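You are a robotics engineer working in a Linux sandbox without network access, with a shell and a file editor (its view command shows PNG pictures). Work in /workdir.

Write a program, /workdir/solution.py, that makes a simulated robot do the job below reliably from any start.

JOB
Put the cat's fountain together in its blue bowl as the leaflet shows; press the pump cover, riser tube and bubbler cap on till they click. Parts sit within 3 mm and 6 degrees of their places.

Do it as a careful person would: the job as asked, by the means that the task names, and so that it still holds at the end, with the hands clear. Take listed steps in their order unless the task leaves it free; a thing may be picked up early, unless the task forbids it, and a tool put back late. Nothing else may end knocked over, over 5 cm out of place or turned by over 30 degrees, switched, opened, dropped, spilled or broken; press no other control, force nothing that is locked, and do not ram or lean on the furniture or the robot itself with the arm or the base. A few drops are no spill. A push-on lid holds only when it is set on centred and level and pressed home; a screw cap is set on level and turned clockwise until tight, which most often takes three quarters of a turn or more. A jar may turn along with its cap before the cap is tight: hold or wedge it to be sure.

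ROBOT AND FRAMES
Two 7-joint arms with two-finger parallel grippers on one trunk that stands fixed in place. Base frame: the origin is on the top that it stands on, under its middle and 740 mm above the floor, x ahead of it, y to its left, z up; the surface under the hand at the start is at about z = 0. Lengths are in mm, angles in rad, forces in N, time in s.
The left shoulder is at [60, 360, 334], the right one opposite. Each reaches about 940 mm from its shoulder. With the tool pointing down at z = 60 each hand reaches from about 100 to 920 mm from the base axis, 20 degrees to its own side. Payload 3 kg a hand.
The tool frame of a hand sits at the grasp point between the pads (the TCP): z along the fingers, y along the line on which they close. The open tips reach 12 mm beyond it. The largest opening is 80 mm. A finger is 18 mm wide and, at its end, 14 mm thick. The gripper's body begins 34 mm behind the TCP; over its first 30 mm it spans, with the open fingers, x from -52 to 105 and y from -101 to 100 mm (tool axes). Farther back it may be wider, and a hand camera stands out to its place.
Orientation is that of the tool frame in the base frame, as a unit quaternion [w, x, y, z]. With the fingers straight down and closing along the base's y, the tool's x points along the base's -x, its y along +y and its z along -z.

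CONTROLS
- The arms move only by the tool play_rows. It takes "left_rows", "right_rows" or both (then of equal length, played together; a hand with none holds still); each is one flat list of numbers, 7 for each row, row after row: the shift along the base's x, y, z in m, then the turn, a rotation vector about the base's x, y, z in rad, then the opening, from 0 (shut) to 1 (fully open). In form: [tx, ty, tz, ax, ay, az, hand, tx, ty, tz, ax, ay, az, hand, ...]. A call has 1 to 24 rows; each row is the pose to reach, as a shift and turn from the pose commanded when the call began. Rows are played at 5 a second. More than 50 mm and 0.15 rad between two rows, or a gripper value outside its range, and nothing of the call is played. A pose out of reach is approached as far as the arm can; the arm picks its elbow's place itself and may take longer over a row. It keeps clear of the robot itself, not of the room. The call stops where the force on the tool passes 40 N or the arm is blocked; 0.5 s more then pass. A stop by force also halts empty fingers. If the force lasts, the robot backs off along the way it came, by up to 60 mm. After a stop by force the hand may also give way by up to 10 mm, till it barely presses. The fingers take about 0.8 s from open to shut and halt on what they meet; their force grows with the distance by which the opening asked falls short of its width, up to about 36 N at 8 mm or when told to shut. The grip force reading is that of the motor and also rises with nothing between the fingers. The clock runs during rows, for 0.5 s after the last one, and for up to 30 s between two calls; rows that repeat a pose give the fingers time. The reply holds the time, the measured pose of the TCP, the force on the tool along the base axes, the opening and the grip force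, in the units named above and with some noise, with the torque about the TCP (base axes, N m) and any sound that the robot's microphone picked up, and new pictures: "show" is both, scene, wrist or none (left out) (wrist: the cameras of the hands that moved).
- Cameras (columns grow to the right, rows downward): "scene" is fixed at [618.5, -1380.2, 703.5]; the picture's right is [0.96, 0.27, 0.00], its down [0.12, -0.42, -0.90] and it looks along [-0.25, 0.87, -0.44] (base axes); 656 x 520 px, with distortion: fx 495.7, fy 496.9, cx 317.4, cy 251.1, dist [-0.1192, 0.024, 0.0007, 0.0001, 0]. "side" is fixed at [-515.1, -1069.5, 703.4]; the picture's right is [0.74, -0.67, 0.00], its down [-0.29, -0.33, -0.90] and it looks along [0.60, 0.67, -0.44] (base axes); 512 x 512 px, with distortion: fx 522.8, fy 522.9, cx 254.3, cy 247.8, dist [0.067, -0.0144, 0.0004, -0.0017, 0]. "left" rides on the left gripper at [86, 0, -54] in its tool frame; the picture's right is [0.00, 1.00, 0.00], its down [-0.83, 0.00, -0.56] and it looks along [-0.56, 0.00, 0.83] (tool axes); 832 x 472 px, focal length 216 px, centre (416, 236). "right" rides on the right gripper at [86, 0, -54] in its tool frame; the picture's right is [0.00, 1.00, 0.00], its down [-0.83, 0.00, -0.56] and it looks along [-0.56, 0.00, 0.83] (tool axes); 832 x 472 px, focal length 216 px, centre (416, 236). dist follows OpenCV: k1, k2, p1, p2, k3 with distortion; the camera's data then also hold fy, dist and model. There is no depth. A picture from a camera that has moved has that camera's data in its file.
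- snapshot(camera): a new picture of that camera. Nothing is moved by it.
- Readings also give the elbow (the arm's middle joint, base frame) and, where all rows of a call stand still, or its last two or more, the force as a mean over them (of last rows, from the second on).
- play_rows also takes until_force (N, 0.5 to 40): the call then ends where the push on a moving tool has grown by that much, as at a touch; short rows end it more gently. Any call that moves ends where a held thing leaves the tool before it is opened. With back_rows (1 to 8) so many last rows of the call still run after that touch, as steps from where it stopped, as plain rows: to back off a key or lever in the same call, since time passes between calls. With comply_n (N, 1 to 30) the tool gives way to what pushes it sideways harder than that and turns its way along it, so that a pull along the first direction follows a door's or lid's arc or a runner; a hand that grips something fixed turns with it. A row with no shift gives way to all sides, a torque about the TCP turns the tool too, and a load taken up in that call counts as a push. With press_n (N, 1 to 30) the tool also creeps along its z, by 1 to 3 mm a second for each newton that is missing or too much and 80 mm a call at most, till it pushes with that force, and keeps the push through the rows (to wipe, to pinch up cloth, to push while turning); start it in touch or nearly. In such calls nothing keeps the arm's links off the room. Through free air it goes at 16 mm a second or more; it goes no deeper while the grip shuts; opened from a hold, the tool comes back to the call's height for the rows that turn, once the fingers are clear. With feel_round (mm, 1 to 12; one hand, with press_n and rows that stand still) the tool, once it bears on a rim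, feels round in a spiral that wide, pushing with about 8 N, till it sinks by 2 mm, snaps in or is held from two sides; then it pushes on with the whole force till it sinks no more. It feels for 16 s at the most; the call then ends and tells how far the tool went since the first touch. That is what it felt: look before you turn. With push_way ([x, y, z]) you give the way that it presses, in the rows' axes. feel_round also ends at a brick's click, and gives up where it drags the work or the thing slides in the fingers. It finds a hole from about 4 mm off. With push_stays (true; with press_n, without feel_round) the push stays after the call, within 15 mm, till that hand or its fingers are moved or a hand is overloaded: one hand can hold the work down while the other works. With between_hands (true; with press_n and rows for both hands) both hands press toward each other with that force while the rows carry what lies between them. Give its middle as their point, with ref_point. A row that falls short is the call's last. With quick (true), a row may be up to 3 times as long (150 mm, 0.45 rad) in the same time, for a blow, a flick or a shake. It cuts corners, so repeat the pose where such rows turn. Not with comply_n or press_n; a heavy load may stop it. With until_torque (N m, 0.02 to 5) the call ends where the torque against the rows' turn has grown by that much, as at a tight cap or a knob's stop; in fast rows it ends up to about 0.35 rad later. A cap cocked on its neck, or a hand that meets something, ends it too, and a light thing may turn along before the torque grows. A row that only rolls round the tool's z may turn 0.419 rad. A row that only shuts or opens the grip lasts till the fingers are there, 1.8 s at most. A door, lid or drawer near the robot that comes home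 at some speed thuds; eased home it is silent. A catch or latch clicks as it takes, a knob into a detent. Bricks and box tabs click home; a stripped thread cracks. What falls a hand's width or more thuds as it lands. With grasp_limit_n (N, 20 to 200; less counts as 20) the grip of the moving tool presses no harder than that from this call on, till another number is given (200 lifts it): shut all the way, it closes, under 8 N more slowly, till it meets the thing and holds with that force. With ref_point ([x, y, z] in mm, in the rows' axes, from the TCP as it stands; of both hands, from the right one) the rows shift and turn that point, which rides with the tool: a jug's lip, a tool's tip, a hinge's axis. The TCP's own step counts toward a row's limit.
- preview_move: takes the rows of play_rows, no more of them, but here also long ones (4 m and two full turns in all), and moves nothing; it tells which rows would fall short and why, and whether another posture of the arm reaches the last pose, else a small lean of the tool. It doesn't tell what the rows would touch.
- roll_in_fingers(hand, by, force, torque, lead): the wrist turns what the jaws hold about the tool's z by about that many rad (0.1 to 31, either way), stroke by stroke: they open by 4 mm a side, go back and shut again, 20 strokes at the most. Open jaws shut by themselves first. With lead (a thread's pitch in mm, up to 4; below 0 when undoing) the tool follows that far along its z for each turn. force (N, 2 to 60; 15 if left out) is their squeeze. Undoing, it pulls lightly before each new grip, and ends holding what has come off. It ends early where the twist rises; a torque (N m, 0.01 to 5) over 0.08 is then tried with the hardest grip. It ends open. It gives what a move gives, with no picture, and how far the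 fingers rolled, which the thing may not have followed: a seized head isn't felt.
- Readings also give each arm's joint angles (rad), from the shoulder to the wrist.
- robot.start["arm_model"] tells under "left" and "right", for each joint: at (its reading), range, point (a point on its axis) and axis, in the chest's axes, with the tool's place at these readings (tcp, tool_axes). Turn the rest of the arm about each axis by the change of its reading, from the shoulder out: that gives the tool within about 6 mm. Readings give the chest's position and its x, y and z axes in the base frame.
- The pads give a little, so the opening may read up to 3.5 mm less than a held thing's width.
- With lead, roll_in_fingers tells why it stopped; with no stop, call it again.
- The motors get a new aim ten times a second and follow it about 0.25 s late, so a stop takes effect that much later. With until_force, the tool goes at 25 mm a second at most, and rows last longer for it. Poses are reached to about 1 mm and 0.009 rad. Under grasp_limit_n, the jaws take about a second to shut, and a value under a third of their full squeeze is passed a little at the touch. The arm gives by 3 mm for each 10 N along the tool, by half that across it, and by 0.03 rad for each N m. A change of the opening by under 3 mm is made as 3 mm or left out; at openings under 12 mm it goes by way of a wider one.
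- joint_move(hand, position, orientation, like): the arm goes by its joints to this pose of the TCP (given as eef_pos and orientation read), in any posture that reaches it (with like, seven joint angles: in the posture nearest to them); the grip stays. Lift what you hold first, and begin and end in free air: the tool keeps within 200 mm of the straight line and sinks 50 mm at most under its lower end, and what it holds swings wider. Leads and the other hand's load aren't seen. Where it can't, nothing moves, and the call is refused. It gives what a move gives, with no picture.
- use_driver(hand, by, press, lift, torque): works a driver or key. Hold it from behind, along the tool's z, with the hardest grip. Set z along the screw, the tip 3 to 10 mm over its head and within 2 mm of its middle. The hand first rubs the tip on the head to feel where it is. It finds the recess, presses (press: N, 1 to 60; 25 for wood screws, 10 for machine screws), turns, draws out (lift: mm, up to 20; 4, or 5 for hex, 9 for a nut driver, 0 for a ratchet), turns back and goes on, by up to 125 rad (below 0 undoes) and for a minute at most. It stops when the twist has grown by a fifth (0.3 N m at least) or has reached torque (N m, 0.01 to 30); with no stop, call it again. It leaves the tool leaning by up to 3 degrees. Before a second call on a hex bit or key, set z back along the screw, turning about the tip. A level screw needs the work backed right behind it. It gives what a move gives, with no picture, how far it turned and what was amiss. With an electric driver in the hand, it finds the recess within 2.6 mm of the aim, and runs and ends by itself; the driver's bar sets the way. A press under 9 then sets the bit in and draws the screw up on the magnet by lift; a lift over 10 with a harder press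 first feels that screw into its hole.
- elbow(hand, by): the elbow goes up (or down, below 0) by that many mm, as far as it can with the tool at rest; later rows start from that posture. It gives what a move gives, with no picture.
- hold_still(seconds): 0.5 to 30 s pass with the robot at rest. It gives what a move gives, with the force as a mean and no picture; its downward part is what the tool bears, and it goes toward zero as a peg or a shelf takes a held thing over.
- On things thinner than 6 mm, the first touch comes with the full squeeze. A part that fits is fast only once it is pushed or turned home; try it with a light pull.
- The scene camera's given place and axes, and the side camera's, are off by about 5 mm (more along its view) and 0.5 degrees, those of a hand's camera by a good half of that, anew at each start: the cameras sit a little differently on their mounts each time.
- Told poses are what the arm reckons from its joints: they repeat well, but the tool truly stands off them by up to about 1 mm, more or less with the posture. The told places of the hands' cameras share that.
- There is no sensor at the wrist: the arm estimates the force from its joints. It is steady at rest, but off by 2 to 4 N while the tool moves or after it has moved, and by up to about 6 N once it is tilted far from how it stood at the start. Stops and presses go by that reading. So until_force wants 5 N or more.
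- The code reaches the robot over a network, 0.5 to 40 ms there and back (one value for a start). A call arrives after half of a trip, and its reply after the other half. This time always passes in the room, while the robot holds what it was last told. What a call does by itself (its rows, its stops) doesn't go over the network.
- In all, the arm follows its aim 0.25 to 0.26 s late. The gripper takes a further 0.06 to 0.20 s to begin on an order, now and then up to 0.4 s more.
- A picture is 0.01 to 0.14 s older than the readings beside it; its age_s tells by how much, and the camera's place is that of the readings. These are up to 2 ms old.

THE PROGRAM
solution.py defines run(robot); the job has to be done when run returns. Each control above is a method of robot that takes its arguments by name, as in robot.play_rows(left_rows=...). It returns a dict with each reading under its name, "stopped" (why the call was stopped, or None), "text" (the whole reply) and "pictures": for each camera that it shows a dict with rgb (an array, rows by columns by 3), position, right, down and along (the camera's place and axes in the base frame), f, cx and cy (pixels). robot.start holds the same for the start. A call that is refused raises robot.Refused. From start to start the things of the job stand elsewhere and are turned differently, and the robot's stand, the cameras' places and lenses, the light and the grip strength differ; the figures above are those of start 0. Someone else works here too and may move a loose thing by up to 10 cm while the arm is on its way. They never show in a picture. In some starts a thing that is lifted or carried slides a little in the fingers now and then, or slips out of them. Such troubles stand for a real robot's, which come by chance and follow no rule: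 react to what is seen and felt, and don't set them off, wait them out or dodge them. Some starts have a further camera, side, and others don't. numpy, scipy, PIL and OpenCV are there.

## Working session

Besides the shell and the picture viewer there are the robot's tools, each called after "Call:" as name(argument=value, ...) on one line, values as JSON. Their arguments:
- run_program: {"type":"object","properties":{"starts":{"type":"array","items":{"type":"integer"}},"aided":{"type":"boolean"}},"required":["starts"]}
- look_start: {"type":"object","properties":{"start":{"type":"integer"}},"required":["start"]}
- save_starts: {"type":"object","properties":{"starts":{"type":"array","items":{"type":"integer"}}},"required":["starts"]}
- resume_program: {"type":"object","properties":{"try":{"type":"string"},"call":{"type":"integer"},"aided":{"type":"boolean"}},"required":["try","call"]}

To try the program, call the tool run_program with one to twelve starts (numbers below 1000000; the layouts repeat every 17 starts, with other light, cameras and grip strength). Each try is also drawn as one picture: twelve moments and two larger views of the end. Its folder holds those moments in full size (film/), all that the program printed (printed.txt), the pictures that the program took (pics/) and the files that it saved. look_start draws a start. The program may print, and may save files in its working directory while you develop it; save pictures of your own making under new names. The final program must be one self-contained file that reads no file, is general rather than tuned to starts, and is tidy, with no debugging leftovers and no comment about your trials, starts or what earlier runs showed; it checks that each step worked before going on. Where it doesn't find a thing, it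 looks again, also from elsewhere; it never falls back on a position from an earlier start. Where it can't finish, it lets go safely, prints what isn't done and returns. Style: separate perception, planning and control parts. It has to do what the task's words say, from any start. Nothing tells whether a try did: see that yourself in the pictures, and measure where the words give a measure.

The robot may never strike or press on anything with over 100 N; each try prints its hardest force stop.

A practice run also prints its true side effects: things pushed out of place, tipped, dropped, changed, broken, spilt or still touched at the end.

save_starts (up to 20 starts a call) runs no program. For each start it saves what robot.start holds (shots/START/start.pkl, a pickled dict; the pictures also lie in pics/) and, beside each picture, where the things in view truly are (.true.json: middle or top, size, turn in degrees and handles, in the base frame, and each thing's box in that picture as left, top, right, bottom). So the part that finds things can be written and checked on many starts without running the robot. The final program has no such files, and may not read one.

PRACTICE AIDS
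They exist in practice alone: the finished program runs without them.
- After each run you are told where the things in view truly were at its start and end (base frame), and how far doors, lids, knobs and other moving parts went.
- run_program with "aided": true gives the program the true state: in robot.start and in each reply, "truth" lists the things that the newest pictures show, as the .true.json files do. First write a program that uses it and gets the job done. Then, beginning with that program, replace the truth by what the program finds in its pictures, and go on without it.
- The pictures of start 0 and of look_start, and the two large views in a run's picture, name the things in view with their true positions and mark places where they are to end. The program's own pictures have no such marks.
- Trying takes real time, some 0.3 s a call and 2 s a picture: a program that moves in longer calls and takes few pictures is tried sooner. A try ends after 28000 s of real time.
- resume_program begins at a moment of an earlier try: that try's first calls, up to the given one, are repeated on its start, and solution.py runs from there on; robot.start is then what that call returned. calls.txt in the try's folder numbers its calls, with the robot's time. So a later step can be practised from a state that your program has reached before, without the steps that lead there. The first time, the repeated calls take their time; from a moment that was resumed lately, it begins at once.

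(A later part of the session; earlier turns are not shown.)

View /workdir/pics/a.png

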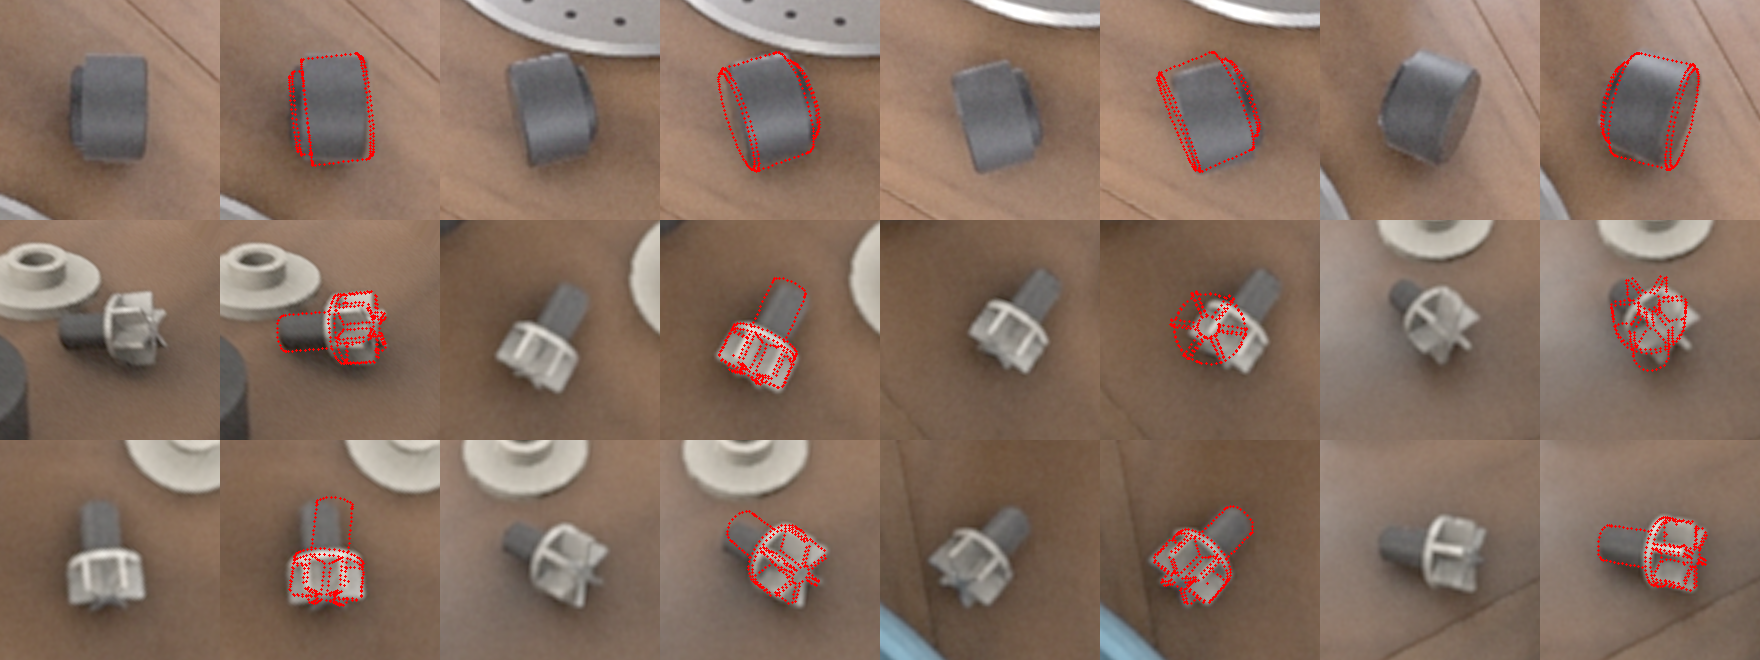

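```bash
cd /workdir && wc -l src/*.py && cat src/a_head.py src/b_shape.py
```

```text
  117 src/a_head.py
  291 src/b_shape.py
  131 src/c1_view.py
  162 src/c2_fit.py
  138 src/c3_survey.py
  304 src/d1_plan.py
  283 src/d2_handling.py
  118 src/e_control.py
  415 src/f_job.py
 1959 total
"""Assemble the cat fountain in its bowl, in the order of the leaflet.

The right arm does the work and sees with its hand camera.  The file has five parts:
the catalogue of parts, perception, planning, control, and the job that ties them together.
Lengths are in mm, angles in rad and forces in N, in the base frame unless said otherwise.
"""
import re
from collections import Counter
from dataclasses import dataclass, field, replace
from functools import cached_property
from itertools import islice, product

import cv2
import numpy as np
from scipy.ndimage import gaussian_filter, maximum_filter, minimum_filter
from scipy.optimize import least_squares
from scipy.sparse.csgraph import dijkstra
from scipy.spatial.transform import Rotation

UP = np.array([0.0, 0.0, 1.0])


class Trouble(Exception):
    """A step did not go as it should."""


def turn_about(axis, angle):
    """Rotation matrices about x, y or z (axis 0, 1, 2) for an angle or an array of angles."""
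    angle = np.asarray(angle, float)
    i, j = (axis + 1) % 3, (axis + 2) % 3
    matrix = np.zeros(angle.shape + (3, 3))
    matrix[..., axis, axis] = 1.0
    matrix[..., i, i] = matrix[..., j, j] = np.cos(angle)
    matrix[..., j, i] = np.sin(angle)
    matrix[..., i, j] = -np.sin(angle)
    return matrix


def unit(vectors):
    return vectors / np.maximum(np.linalg.norm(vectors, axis=-1, keepdims=True), 1e-9)


def apart(points, place):
    """Level distance."""
    return np.linalg.norm((points - place)[..., :2], axis=-1)


def circle(radius, height, count=8):
    return turn_about(2, np.linspace(0, 2 * np.pi, count, endpoint=False)) @ (radius, 0, height)


def box_edges(low, high, spacing):
    """Points along the edges of a box."""
    ticks = [np.linspace(a, b, int((b - a) / spacing) + 2) for a, b in zip(low, high)]
    points = np.stack(np.meshgrid(*ticks), -1).reshape(-1, 3)
    on_face = np.isclose(points, low) | np.isclose(points, high)
    return points[on_face.sum(1) >= 2]


@dataclass(frozen=True, eq=False)
class Pose:
    """A frame: its origin, and its axes as the columns of a matrix."""
    at: np.ndarray
    axes: np.ndarray = field(default_factory=lambda: np.eye(3))

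    def to_outer(self, points):
        return np.asarray(points, float) @ self.axes.T + self.at

    def to_inner(self, points):
        return (np.asarray(points, float) - self.at) @ self.axes

    def carrying(self, inner):
        """The outer pose of a frame that is given in this one."""
        return Pose(self.to_outer(inner.at), self.axes @ inner.axes)

    def inverse(self):
        return Pose(-self.at @ self.axes, self.axes.T)

    def shifted(self, shift):
        return Pose(self.at + shift, self.axes)

    def moved(self, shift, turn):
        """Shifted, and turned about its own origin by a rotation vector, in outer axes."""
        return Pose(self.at + shift, Rotation.from_rotvec(turn).as_matrix() @ self.axes)

    def step_to(self, other):
        """The shift and the rotation vector that lead to another pose."""
        return other.at - self.at, Rotation.from_matrix(other.axes @ self.axes.T).as_rotvec()

    def line_to(self, other, spacing):
        """Poses along the straight way to another pose, without this one."""
        shift, turn = self.step_to(other)
        count = int(max(np.linalg.norm(shift) / spacing, np.linalg.norm(turn) / 0.12)) + 1
        return [self.moved(shift * k / count, turn * k / count) for k in range(1, count + 1)]


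def tool_axes(heading, lean=0.0, roll=0.0):
    """Axes of a tool that points down, with its camera looking along the heading.

    A positive lean swings the fingers towards the heading and lowers the camera;
    the roll then raises one end of the gripper's body.
    """
    return turn_about(2, heading) @ turn_about(1, np.pi - lean) @ turn_about(0, roll)


def heading_of(axes):
    """The heading of a tool, as tool_axes takes it."""
    return np.arctan2(-axes[0, 1], axes[1, 1])


def yaw_of(pose):
    """The heading of an upright frame."""
    return np.arctan2(pose.axes[1, 0], pose.axes[0, 0])


def upright(at, heading=0.0):
    return Pose(np.array(at, float), turn_about(2, heading))


# ======================================================================================
# The parts
# ======================================================================================

FULL_OPENING = 80.0
FINGER_TIP = 11.0
FINGER_HALF_WIDTH = 9.0
CAMERA_AT = np.array([86.0, 0.0, -54.0])
CAMERA_ALONG = np.array([-0.56, 0.0, 0.83])
FINGER_BOXES = [((-9, 0, -6), (9, 14, FINGER_TIP)), ((-9, 8, -14), (9, 20, -6)), ((-10, 11, -36), (10, 26, -14))]


class Shape:
    """A solid of revolution, given by the (radius, height) corners of its section."""
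    CELL = 0.25
    period = 0.0

    def __init__(self, *corners):
        self.body = self
        self.corners = np.array(corners, float)
        self.radius, self.height = self.corners.max(axis=0)
        cells = np.round(self.corners / self.CELL).astype(np.int32) + (0, 1)
        section = cv2.fillPoly(np.zeros(cells.max(axis=0)[::-1] + 2, np.uint8), [cells], 1)
        self.section = cv2.erode(section, np.ones((3, 3))) > 0

    def contains(self, points):
        rows, columns = self.section.shape
        out = np.hypot(points[..., 0], points[..., 1]) / self.CELL + 0.5
        up = points[..., 2] / self.CELL + 1.5
        return self.section[np.clip(up, 0, rows - 1).astype(int), np.minimum(out, columns - 1).astype(int)]

    def edges(self, eye, spacing):
        """Points on the creases and on the contour as seen from the eye, and their tangents."""
        points, tangents = [], []
        for (r, z), (next_r, next_z) in zip(self.corners, np.roll(self.corners, -1, axis=0)):
            if r == 0:
                continue
            angles = np.linspace(0, 2 * np.pi, int(np.clip(6.3 * r / spacing, 8, 120)), endpoint=False)
            points.append(turn_about(2, angles) @ (r, 0, z))
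            tangents.append(turn_about(2, angles)[:, :, 1])
            count = int(abs(next_z - z) / spacing)
            if count == 0:
                continue
            side = np.array([next_r - r, 0, next_z - z])
            cosine = (r + (eye[2] - z) * side[0] / side[2]) / max(np.hypot(*eye[:2]), 1e-6)
            if abs(cosine) < 1:
                line = (r, 0, z) + side * (np.arange(count)[:, None] + 0.5) / count
                for turn in turn_about(2, np.arctan2(eye[1], eye[0]) + np.arccos(cosine) * np.array([1, -1])):
                    points.append(line @ turn.T)
                    tangents.append(np.tile(turn @ unit(side), (count, 1)))
        return np.vstack(points), np.vstack(tangents)


class Block:
    """A box between two corners."""

    def __init__(self, low, high):
        self.low, self.high = np.array(low, float), np.array(high, float)

    def contains(self, points):
        return ((points > self.low + 0.2) & (points < self.high - 0.2)).all(-1)

    def edges(self, eye, spacing):
        points = box_edges(self.low, self.high, spacing)
        along = ~(np.isclose(points, self.low) | np.isclose(points, self.high))
        return points[along.any(1)], along[along.any(1)].astype(float)


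class Holes:
    """Small round holes in a level face."""

    def __init__(self, radius, centres):
        self.radius, self.centres = radius, np.array(centres, float)

    def contains(self, points):
        return np.zeros(points.shape[:-1], bool)

    def edges(self, eye, spacing):
        turns = turn_about(2, np.linspace(0, 2 * np.pi, int(np.clip(9 * self.radius / spacing, 4, 12)), endpoint=False))
        points = self.centres[:, None] + turns @ (self.radius, 0, 0)
        return points.reshape(-1, 3), np.tile(turns[:, :, 1], (len(self.centres), 1))


class Compound:
    """A round body with features that repeat about its axis."""

    def __init__(self, body, repeats, features):
        self.body, self.radius, self.height = body, body.radius, body.height
        self.period = 2 * np.pi / repeats
        self.members = [(body, upright((0, 0, 0)))] + [
            (shape, upright((0, 0, 0), self.period * k).carrying(pose))
            for shape, pose in features for k in range(repeats)]

    def contains(self, points):
        return np.any([shape.contains(pose.to_inner(points)) for shape, pose in self.members], axis=0)

    def edges(self, eye, spacing):
        found = [(pose, *shape.edges(pose.to_inner(eye), spacing)) for shape, pose in self.members]
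        return (np.vstack([pose.to_outer(points) for pose, points, _ in found]),
                np.vstack([tangents @ pose.axes.T for pose, _, tangents in found]))


class Squashed:
    """A round shape that is narrowed to a width along its y."""
    period = 0.0

    def __init__(self, shape, width):
        self.body, self.shape, self.radius, self.height = self, shape, shape.radius, shape.height
        self.scale = np.array([1, min(width / 2 / shape.radius, 1), 1])

    def contains(self, points):
        return self.shape.contains(points / self.scale)

    def edges(self, eye, spacing):
        points, tangents = self.shape.edges(eye / self.scale, spacing)
        return points * self.scale, unit(tangents * self.scale)


def ring(inner, outer, bottom, top):
    return Shape((inner, bottom), (outer, bottom), (outer, top), (inner, top))


# Colours, against the white of the gripper: the middle and the spread of
# log(red / green), log(blue / green) and log(brightness).
WOOD = (0.31, -0.28, -0.9), (0.11, 0.13, 0.9)
BLUE = (-0.38, 0.20, -0.9), (0.15, 0.10, 0.7)
BLACK = (0.02, -0.02, -1.7), (0.09, 0.09, 0.45)
GREY = (0.01, 0.00, -0.75), (0.07, 0.07, 0.45)
WHITE = (0.03, -0.05, -0.3), (0.07, 0.08, 0.45)
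STEEL = (0.03, -0.05, -0.5), (0.07, 0.08, 0.8)
GREEN = (-0.60, -0.08, -0.8), (0.25, 0.10, 0.6)
PINK = (0.47, 0.16, -0.5), (0.16, 0.09, 0.7)
YELLOW = (0.14, -1.00, -0.5), (0.10, 0.30, 0.5)


@dataclass(frozen=True, eq=False)
class Kind:
    """What a thing looks like; bulk lists the (radius, top) of the cylinders that cover it."""
    name: str
    colour: tuple
    shape: Shape
    bulk: tuple

    @property
    def wide(self):
        return self.shape.radius > 60

    @property
    def size(self):
        """How far it reaches from its middle, whichever way it lies."""
        return max(self.shape.radius, self.shape.height / 2)

    def resting(self, place, heading, tilt):
        """Its pose with its middle above a place, its lowest point at that height, and its top tilted to a heading."""
        axes, half = turn_about(2, heading) @ turn_about(1, tilt), self.shape.height / 2
        radii, heights = self.shape.body.corners.T
        lowest = ((heights - half) * np.cos(tilt) - radii * abs(np.sin(tilt))).min()
        return Pose(place - lowest * UP - half * axes[:, 2], axes)


@dataclass(frozen=True, eq=False)
class Part(Kind):
    """A part of the fountain: how it is held, and where it ends in the bowl."""
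    width: float          # between the pads
    tips: float           # height of the fingers' lowest point over its foot
    entry: float          # height of its foot over the table where the fit begins
    seat: float           # height of its foot over the table when it is home
    guide: Kind           # the fitted thing that shows where it goes
    leans: tuple = (0,)   # of the tool, in degrees, in the order of choice
    rests: tuple = (0, 90, 180)  # the tilts at which it can come to rest, in degrees
    face: tuple = None    # the colour of its top, where that tells which way is up
    clicks: bool = False
    soft: bool = False

    @property
    def opening(self):
        return self.width + 12

    @property
    def rise(self):
        """How far above its grip the fingers are well clear of it."""
        return max(22.0, self.shape.height - self.tips + 12)

    def grip(self, lean):
        """The pose of the tool in the part's frame, for a lean in degrees."""
        lean = np.radians(lean)
        reach = FINGER_TIP * np.cos(lean) + FINGER_HALF_WIDTH * abs(np.sin(lean))
        return Pose((self.tips + reach) * UP, tool_axes(0.0, lean))

    def side_grip(self, lean, share, depth):
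        """A grip from any side, for a lean in rad: some share up the part's wall, with its axis beyond the TCP."""
        radii, heights = self.shape.body.corners.T
        wall, axes = heights[np.abs(radii - self.width / 2) < 0.6], tool_axes(0.0, lean)
        return Pose((wall.min() + share * np.ptp(wall)) * UP - depth * axes[:, 2], axes)

    def slight_grip(self, lean, reach):
        """A high, leaning grip in which the fingers reach only so far past the part's axis."""
        lean = np.radians(lean)
        sine, cosine = abs(np.sin(lean)), np.cos(lean)
        back = FINGER_TIP * sine + FINGER_HALF_WIDTH * cosine - reach
        lowest = self.tips + 3 - max(2 * FINGER_HALF_WIDTH * cosine - reach, 0) * sine / cosine
        return Pose(np.array([-back * np.sign(lean), 0, lowest + FINGER_TIP * cosine + FINGER_HALF_WIDTH * sine]),
                    tool_axes(0.0, lean))


@dataclass(frozen=True, eq=False)
class Thing:
    """A thing at a pose; support is the share of its edges that the pictures bore out."""
    kind: Kind
    pose: Pose
    support: float = 1.0

    @property
    def middle(self):
        return self.pose.to_outer(self.kind.shape.height / 2 * UP)

    @property
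    def tilt(self):
        return np.arccos(np.clip(self.pose.axes[2, 2], -1, 1))

    @property
    def fallen(self):
        return self.tilt > 0.5

    @property
    def spot(self):
        """The place under its middle on which it rests."""
        return self.middle - Thing(self.kind, self.kind.resting(0 * UP, 0.0, self.tilt)).middle

    def shifted(self, shift):
        return replace(self, pose=self.pose.shifted(shift))

    def overlaps(self, other):
        return apart(self.middle, other.middle) < self.kind.shape.radius + other.kind.shape.radius - 6


BOWL = Kind("bowl", BLUE,
            Shape((0, 0), (86, 0), (92, 10), (92, 57.6), (90.4, 60), (88.4, 60), (86.8, 58.8), (86.8, 36.2),
                  (77.8, 36.2), (77.8, 6.2), (19.5, 6.2), (19.5, 12.2), (17.3, 12.2), (16.4, 11), (16.4, 6.2),
                  (0, 6.2)),
            bulk=((92, 60),))
RIM_GRIP = Pose(np.array([0.0, 89.4, 57.0]), tool_axes(0.0))
RIM_OPENING = 18.0
STAND = Kind("impeller stand", WHITE, Shape((0, 0), (19, 0), (19, 4), (9, 4), (9, 11), (6.3, 11), (6.3, 4), (0, 4)),
             bulk=((19, 4), (9, 11)))
IN_STAND = upright((0, 0, 4))
WELL_AT = upright((55, 0, 0))
WELL_HOLES = Holes(2.7, [(0, 0, 3), *circle(12, 3, 6)])
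RIB = Block((34, -1.2, 3), (85.5, 1.2, 6))
VANE = Block((2.6, -0.6, 18.2), (9.5, 0.6, 26.8))

MOTOR = Part("pump motor", BLACK,
             Shape((0, 0), (15, 0), (16, 1), (16, 18), (12.6, 18), (12.6, 21), (11.5, 22), (6.6, 22), (5.5, 20.8),
                   (5.5, 5.5), (0, 5.5)),
             bulk=((16, 22),), width=32, tips=11, entry=12, seat=6, guide=BOWL)
IMPELLER = Part("impeller", WHITE,
                Compound(Shape((0, 0), (5, 0), (5, 16.6), (9.3, 16.6), (9.3, 18.2), (2.7, 18.2), (2.7, 26.8),
                               (0, 26.8)), 6, [(VANE, upright((0, 0, 0)))]),
                bulk=((9.5, 27),), width=19, tips=18.5, entry=28, seat=11.5, guide=MOTOR,
                leans=(0, 10, 15), rests=(0, 75, 90, 180))
COVER = Part("pump cover", GREY,
             Shape((13, 0), (16, 0), (16, 18), (15, 19), (6, 19), (6, 28), (5, 29), (3.9, 29), (3.9, 17), (13, 17)),
             bulk=((16, 19), (6, 29)), width=32, tips=5, entry=28, seat=24, guide=MOTOR,
             rests=(0, 90, 135, 180), clicks=True)
FOAM = Part("foam sleeve", BLACK, ring(20, 27.5, 0, 26),
            bulk=((27.5, 26),), width=55, tips=13, entry=12, seat=6, guide=BOWL,
            leans=(0, -10), rests=(0, 90), soft=True)
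RISER = Part("riser tube", WHITE,
             Shape((6, 0), (9, 0), (9, 62), (6.3, 62.4), (6.3, 69), (5.3, 70), (3.7, 70), (3.7, 10)),
             bulk=((9, 70),), width=18, tips=33, entry=53, seat=43, guide=COVER, rests=(0, 90), clicks=True)
HOLDER = Part("filter holder", WHITE,
              Compound(Shape((17.4, 0), (86.5, 0), (86.5, 3), (21.1, 3), (21.1, 22), (17.4, 22)), 2,
                       [(ring(20.6, 24, 3, 9.5), WELL_AT), (WELL_HOLES, WELL_AT),
                        (RIB, upright((0, 0, 0), np.pi / 3)), (RIB, upright((0, 0, 0), -np.pi / 3))]),
              bulk=((86.5, 10), (21, 22)), width=42, tips=11.5, entry=60, seat=36, guide=BOWL,
              leans=(-47, -52), rests=(0,))
CARTRIDGE = Part("charcoal cartridge", GREEN, Shape((0, 0), (19, 0), (20, 1), (20, 14.6), (17.3, 16), (0, 16)),
                 bulk=((20, 16),), width=40, tips=8.8, entry=46, seat=39, guide=HOLDER,
                 leans=(15, 10, 20, 0), face=WHITE)
DISC = Part("drinking disc", STEEL,
            Shape((9.4, 0), (17, 0), (17, 3), (84, 3), (81, 6), (14, 6), (14, 22), (9.4, 22)),
            bulk=((84, 6), (14, 22)), width=28, tips=8, entry=105, seat=54, guide=RISER,
            leans=(-47, -52), rests=(0,))
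CUP = Part("spout cup", PINK, Shape((9.4, 0), (14.4, 0), (27, 17.3), (27, 28), (12, 22.6), (12, 28), (9.4, 28)),
           bulk=((27, 28),), width=54, tips=12, entry=105, seat=76, guide=DISC,
           leans=(0, -10, 10), rests=(0, 54, 90, 180))
CAP = Part("bubbler cap", YELLOW, Shape((6.5, 0), (12, 0), (12, 12.3), (8, 16), (0, 16), (0, 10), (6.5, 10)),
           bulk=((12, 16),), width=24, tips=2.5, entry=113, seat=105, guide=CUP, clicks=True)
STEPS = [MOTOR, IMPELLER, COVER, FOAM, RISER, HOLDER, CARTRIDGE, CARTRIDGE, DISC, CUP, CAP]
```

```bash
cd /workdir && cat src/c1_view.py src/c2_fit.py
```

```text
# ======================================================================================
# Perception
# ======================================================================================

def sample(image, pixels):
    """Values of an image at an array of (column, row) places."""
    flat = pixels.reshape(-1, 2).astype(np.float32)
    padded = np.vstack([flat, np.zeros((-len(flat) % 1000, 2), np.float32)]).reshape(-1, 1000, 2)
    values = cv2.remap(image, padded, None, cv2.INTER_CUBIC, borderMode=cv2.BORDER_REPLICATE)
    return values.reshape(-1, image.shape[2])[:len(flat)].reshape(pixels.shape[:-1] + (-1,))


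class View:
    """One picture of a hand camera, with the state of the hand that took it."""
    LAST_FREE_ROW = 412
    GRIPPER_BODY = np.s_[-30:-8, 250:-250]

    def __init__(self, picture, tool, opening, mount):
        axes = np.column_stack([picture["right"], picture["down"], picture["along"]])
        self.told = Pose(np.array(picture["position"], float), Rotation.from_matrix(axes).as_matrix())
        self.mount_at(mount)
        self.tool, self.opening = tool, opening
        self.focal, self.centre = picture["f"], np.array([picture["cx"], picture["cy"]]) - 0.5
        self.rgb = picture["rgb"].astype(np.float32)
        self.light = self.rgb ** 2
        smooth = cv2.GaussianBlur(self.rgb, (0, 0), 0.7)
        across, down = cv2.Sobel(smooth, -1, 1, 0) / 8, cv2.Sobel(smooth, -1, 0, 1) / 8
        energy = (across ** 2 + down ** 2).sum(-1)
        doubled_angle = ((across + 1j * down) ** 2).sum(-1)
        self.edge_field = (doubled_angle / (energy + 0.6 * cv2.blur(energy, (5, 5)) + 6)).astype(np.complex64)

    def mount_at(self, mount):
        """Place the camera by its true pose in its told one."""
        self.camera = self.told.carrying(mount)

    @cached_property
    def tint(self):
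        """For each pixel, its colour as the catalogue gives colours."""
        smooth = cv2.GaussianBlur(self.rgb, (0, 0), 0.8) + 8
        red, green, blue = np.log(smooth / np.median(smooth[self.GRIPPER_BODY], axis=(0, 1))).transpose(2, 0, 1)
        return np.dstack([red - green, blue - green, (red + green + blue) / 3])

    def likeness(self, colour):
        """For each pixel, how near it comes to a colour: from 0 to 1."""
        middle, spread = np.float32(colour)
        return np.exp(-0.5 * (((self.tint - middle) / spread) ** 2).sum(-1))

    def novelty(self, earlier_views):
        """For each pixel, how much it differs from an earlier picture from the same place, if any: from 0 to 1."""
        earlier = next((view for view in earlier_views if np.linalg.norm(view.camera.at - self.camera.at) < 8), None)
        if not earlier:
            return 0.0
        pixels = np.dstack(np.indices(self.rgb.shape[:2])[::-1])
        rays = np.dstack([(pixels - self.centre) / self.focal, np.ones(pixels.shape[:2])])
        change = self.tint - sample(earlier.tint, earlier.project(self.camera.to_outer(rays * self.camera.at[2])))
        change -= np.median(change, axis=(0, 1))
        return minimum_filter(1 - np.exp(-((change / np.float32((0.15, 0.15, 0.2))) ** 2).sum(-1)), 3)

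    def read(self, image, pixels):
        """The values of an image of the picture's size at the nearest pixels."""
        columns = np.clip(pixels[..., 0] + 0.5, 0, image.shape[1] - 1).astype(int)
        rows = np.clip(pixels[..., 1] + 0.5, 0, image.shape[0] - 1).astype(int)
        return image[rows, columns]

    def mean_round(self, image, places, offsets):
        """For each place, the mean of an image at some points round it."""
        return self.read(image, self.project(places[..., None, :] + offsets)).mean(-1)

    def pixels(self, points_in_camera):
        return points_in_camera[..., :2] / np.maximum(points_in_camera[..., 2:], 1) * self.focal + self.centre

    def project(self, points):
        return self.pixels(self.camera.to_inner(points))

    def in_frame(self, pixels):
        return ((pixels > 3) & (pixels < (self.rgb.shape[1] - 4, self.LAST_FREE_ROW))).all(-1)

    def in_sight(self, points, solids=()):
        """Which points are in the picture, hidden neither by the fingers nor by any (shape, pose)."""
        seen = self.in_frame(self.project(points))
        ranges = np.linalg.norm(points - self.camera.at, axis=1)
        rays = (points - self.camera.at) / ranges[:, None]
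        eye, slopes = self.tool.to_inner(self.camera.at), rays @ self.tool.axes + 1e-9
        for low, high in FINGER_BOXES:
            box = np.array([low, high]) + (0, self.opening / 2, 0) + [[-1.5], [1.5]]
            for corners in (box, box * (1, -1, 1)):
                crossings = (corners[:, None] - eye) / slopes
                seen &= crossings.min(0).max(1) > np.minimum(crossings.max(0).min(1), ranges)
        for shape, pose in solids:
            size = np.hypot(shape.radius, shape.height / 2)
            middle = pose.to_outer(shape.height / 2 * UP) - self.camera.at
            near = seen & (np.linalg.norm(np.cross(rays, middle), axis=1) < size)
            steps = np.minimum((rays[near] @ middle)[:, None] + np.arange(-size, size, 1.0), ranges[near, None] - 0.3)
            along = np.float32(rays[near] @ pose.axes)[:, None] * np.maximum(steps, 0, dtype=np.float32)[..., None]
            seen[near] = ~shape.contains(np.float32(pose.to_inner(self.camera.at)) + along).any(1)
        return seen

    def edges_of(self, shape, pose, others=(), spacing=3.0):
        """The visible edge points of a shape, some pixels apart, and their tangents; in its frame."""
        eye = pose.to_inner(self.camera.at)
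        points, tangents = shape.edges(eye, spacing * np.linalg.norm(eye) / self.focal)
        solids = [(shape, pose)] + [(other.kind.shape.body, other.pose) for other in others]
        seen = self.in_sight(pose.to_outer(points), solids)
        return points[seen], tangents[seen]

    def normals(self, points, tangents):
        """The pixels of edge points, and the direction across the edge there."""
        pixels = self.project(points)
        along = unit(self.project(points + 0.1 * tangents) - pixels)
        return pixels, along[:, ::-1] * (1, -1)

    def edge_match(self, pixels, normals):
        """How well the picture has edges at these pixels, across these normals: from -1 to 1."""
        return (self.read(self.edge_field, pixels) * (normals @ (1, -1j)) ** 2).real

    def nearest_edges(self, pixels, normals, reach):
        """How far along each normal the likeliest edge lies, and how distinct it is (0 to 1)."""
        offsets = np.arange(-reach - 1, reach + 1.01, 0.25)
        line = pixels[:, None] + normals[:, None] * offsets[:, None]
        light = sum(sample(self.light, line + k * normals[:, None, ::-1] * (1, -1)) for k in (-1, 0, 1)) / 3
        level = np.sqrt(np.maximum(light, 1)).mean(axis=1, keepdims=True)
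        contrast = np.linalg.norm((light[:, 4:] - light[:, :-4]) / (2 * level + 10), axis=-1)
        before, peak, after = contrast[:, :-2], contrast[:, 1:-1], contrast[:, 2:]
        offsets = offsets[3:-3]
        merit = peak * ((peak > before) & (peak >= after)) * np.exp(-(offsets / reach) ** 2)
        best = np.arange(len(pixels)), merit.argmax(1)
        nudge = (after - before)[best] / np.maximum(2 * (2 * peak - before - after)[best], 1e-6)
        distinct = peak[best] ** 2 / (peak[best] ** 2 + 50) * (merit[best] > 0)
        return offsets[best[1]] + 0.25 * np.clip(nudge, -1, 1), distinct


def nudged(pose, change):
    """A pose after a shift (mm) and a turn (hundredths of a rad) in its own axes."""
    return pose.carrying(Pose(change[:3], Rotation.from_rotvec(change[3:] / 100).as_matrix()))


def best_shift(views, shape, pose, spans, others):
    """The pose, shifted along the base's axes to where the shape's edges match best, and that match."""
    nearest = min(np.linalg.norm(pose.at - view.camera.at) / view.focal for view in views)
    volume = np.prod([2 * span for span in spans if span])
    step = max(1.2 * nearest, (volume / 6000) ** (1 / np.count_nonzero(spans)))
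    ticks = [step * np.arange(-int(span / step), int(span / step) + 1) for span in spans]
    shifts = np.stack(np.meshgrid(*ticks), -1).reshape(-1, 3)
    total, count = np.zeros(len(shifts)), 20
    for view in views:
        points, tangents = view.edges_of(shape, pose, others, spacing=4.0)
        every = len(points) // 250 + 1
        points, tangents = pose.to_outer(points[::every]), tangents[::every] @ pose.axes.T
        moved = np.float32(view.camera.to_inner(points)) + np.float32(shifts @ view.camera.axes)[:, None]
        total += view.edge_match(view.pixels(moved), view.normals(points, tangents)[1]).sum(axis=1)
        count += len(points)
    return pose.shifted(shifts[total.argmax()]), total.max() / count


def best_turn(views, shape, pose):
    """The pose, turned about its own axis to where the shape's features match best."""
    turns = turn_about(2, np.arange(0, shape.period, 0.6 / shape.radius))
    total = np.zeros(len(turns))
    for view in views:
        points, tangents = shape.edges(pose.to_inner(view.camera.at), 2.0 + shape.radius / 50)
        for k, turn in enumerate(turns):
            turned = pose.to_outer(points @ turn.T)
            pixels, normals = view.normals(turned, tangents @ (pose.axes @ turn).T)
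            total[k] += view.edge_match(pixels, normals)[view.in_sight(turned)].sum()
    return Pose(pose.at, pose.axes @ turns[total.argmax()])


def settle(views, shape, place, spread, others=(), reaches=(3.0, 2.0, 1.5)):
    """Fit numbers so that the edges of a shape lie on those in the pictures.

    place(numbers, view) gives the poses of the camera and of the shape.  The numbers start at
    zero, with the given spread.  Returns them, and the share of edge points that fit.
    """
    numbers, stiffness = np.zeros(len(spread)), np.diag(np.maximum(spread, 1e-3) ** -2.0)
    for reach in reaches:
        found = []
        for view in views:
            view.camera, pose = place(numbers, view)
            points, tangents = view.edges_of(shape, pose, others, spacing=2.0)
            if len(points) < 12:
                continue
            pixels, normals = view.normals(pose.to_outer(points), tangents @ pose.axes.T)
            tries = [place(numbers + step, view) for step in 0.01 * np.eye(len(spread))]
            moved = np.array([view.pixels(camera.to_inner(pose.to_outer(points))) for camera, pose in tries])
            found.append((((moved - pixels) * normals).sum(-1).T / 0.01, *view.nearest_edges(pixels, normals, reach)))
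        if not found:
            return numbers, 0.0
        slopes, offsets, weights = map(np.concatenate, zip(*found))
        change = np.zeros(len(spread))
        for _ in range(6):
            trust = weights / (1 + (4 * (slopes @ change - offsets) / reach) ** 2)
            change = np.linalg.solve(slopes.T @ (slopes * trust[:, None]) + stiffness,
                                     slopes.T @ (trust * offsets) - stiffness @ numbers)
        numbers = numbers + change
    return numbers, float((weights * (np.abs(slopes @ change - offsets) < 0.7)).sum() / (len(weights) + 4))


def sight(views, guess, spans, spread, others=(), any_turn=False):
    """Search for a thing round its guessed pose, then fit it closely.

    spans is how far to search along the base's axes; spread is the trust in the outcome
    of that search: three shifts and two tilts, along and about those axes.
    """
    shape, pose = guess.kind.shape, guess.pose
    if any(spans):
        pose, _ = best_shift(views, shape.body if any_turn else shape, pose, spans, others)
    if any_turn and shape.period:
        pose, _ = best_shift(views, shape, best_turn(views, shape, pose), (2, 2, 0), others)

    def placed(numbers):
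        spin = numbers[5] * pose.axes[:, 2]
        return pose.moved(numbers[:3], (np.r_[numbers[3:5], 0] + spin) / 100)

    numbers, support = settle(views, shape, lambda numbers, view: (view.camera, placed(numbers)),
                              np.r_[spread, 10 if shape.period else 0], others)
    return Thing(guess.kind, placed(numbers), support)


def calibrate(views, bowl):
    """The camera's true pose in its told one, and the bowl, from several views of the empty bowl."""
    loosely = [sight([view], bowl, (12, 12, 9), (3, 3, 3, 2, 2)).pose for view in views]
    marks = np.array([(0, 0, 6), (0, 0, 60)])
    spread = np.array([3, 3, 4, 0.6, 0.6, 0.6, 10, 10])

    def place(numbers, view):
        return nudged(view.told, numbers[:6]), bowl.pose.shifted(np.r_[numbers[6:], 0])

    def misfit(numbers):
        gaps = [camera.to_inner(pose.to_outer(marks)) - view.camera.to_inner(seen.to_outer(marks))
                for view, seen in zip(views, loosely) for camera, pose in [place(numbers, view)]]
        return np.r_[np.ravel(gaps) / 0.4, numbers / spread]

    rough = least_squares(misfit, np.zeros(8), loss="soft_l1").x
    fine, support = settle(views, BOWL.shape, lambda numbers, view: place(rough + numbers, view), spread / 5)
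    return nudged(Pose(np.zeros(3)), (rough + fine)[:6]), Thing(BOWL, place(rough + fine, views[0])[1], support)


STANDING = (2, 2, 0.2, 0, 0)
LEVEL = (2, 2, 1, 0, 0)
ADRIFT = (2, 2, 2, 3, 3)
GLIMPSED, SEEN = 0.29, 0.42


def measurable(view, thing, others):
    """Whether enough of a thing should show in a picture to measure it."""
    return len(view.edges_of(thing.kind.shape, thing.pose, others, spacing=2.0)[0]) > 70


def track(view, guess, others, spans=(7, 7, 9), spread=ADRIFT, any_turn=False):
    """Fit a thing where it was last seen, unless it fits clearly better somewhere near."""
    near, far = (sight([view], guess, reach, spread, others, any_turn) for reach in ((0, 0, 0), spans))
    return far if far.support > near.support + 0.06 else near


def shown(view, image, points, things):
    """The mean of an image at those points that no thing hides, or 0."""
    seen = view.in_sight(points, [(thing.kind.shape.body, thing.pose) for thing in things])
    return view.read(image, view.project(points[seen])).sum() / max(seen.sum(), 1)


def has_its_colour(view, thing, others):
    part, corners = thing.kind, thing.kind.shape.body.corners
    points = np.vstack([circle(radius, z) for radius, z in (corners + np.roll(corners, 2, axis=0)) / 2])
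    likeness = np.maximum(view.likeness(part.colour), view.likeness(part.face or part.colour))
    return shown(view, np.sqrt(likeness), thing.pose.to_outer(points), others) > 0.3


def right_way_round(views, thing):
    """A thing whose ends differ mainly in colour, end for end if the pictures have it so."""
    part = thing.kind
    turned = replace(thing, pose=thing.pose.carrying(Pose(part.shape.height * UP, turn_about(0, np.pi))))
    face = circle(part.shape.radius / 2, part.shape.height + 1)

    def face_seen(way):
        points = way.pose.to_outer(face)
        return sum(shown(view, np.sqrt(view.likeness(part.face)) - 0.35, points, [way]) for view in views)

    return max(thing, turned, key=face_seen)


def likeliest_rest(views, part, place, others):
    """A part that rests near a place, in whichever way the pictures bear out best; or None."""
    guesses = [part.resting(place, heading, tilt) for tilt in np.radians(part.rests)
               for heading in (np.arange(0, 2 * np.pi, 4.5 / part.size) if np.sin(tilt) > 0.1 else [0.0])]
    span = 8 + min(part.size, 40) / 2
    rough = sorted((best_shift(views, part.shape.body, pose, (span, span, 0), others) for pose in guesses),
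                   key=lambda found: -found[1])
    fits = [sight(views, Thing(part, pose), (3, 3, 5), (2, 2, 2, 10, 10), others, True) for pose, _ in rough[:8]]
    fits = [fit for fit in fits if fit.support > SEEN and any(has_its_colour(view, fit, others) for view in views)]
    best = max(fits, key=lambda fit: fit.support, default=None)
    return right_way_round(views, best) if best and part.face else best
```

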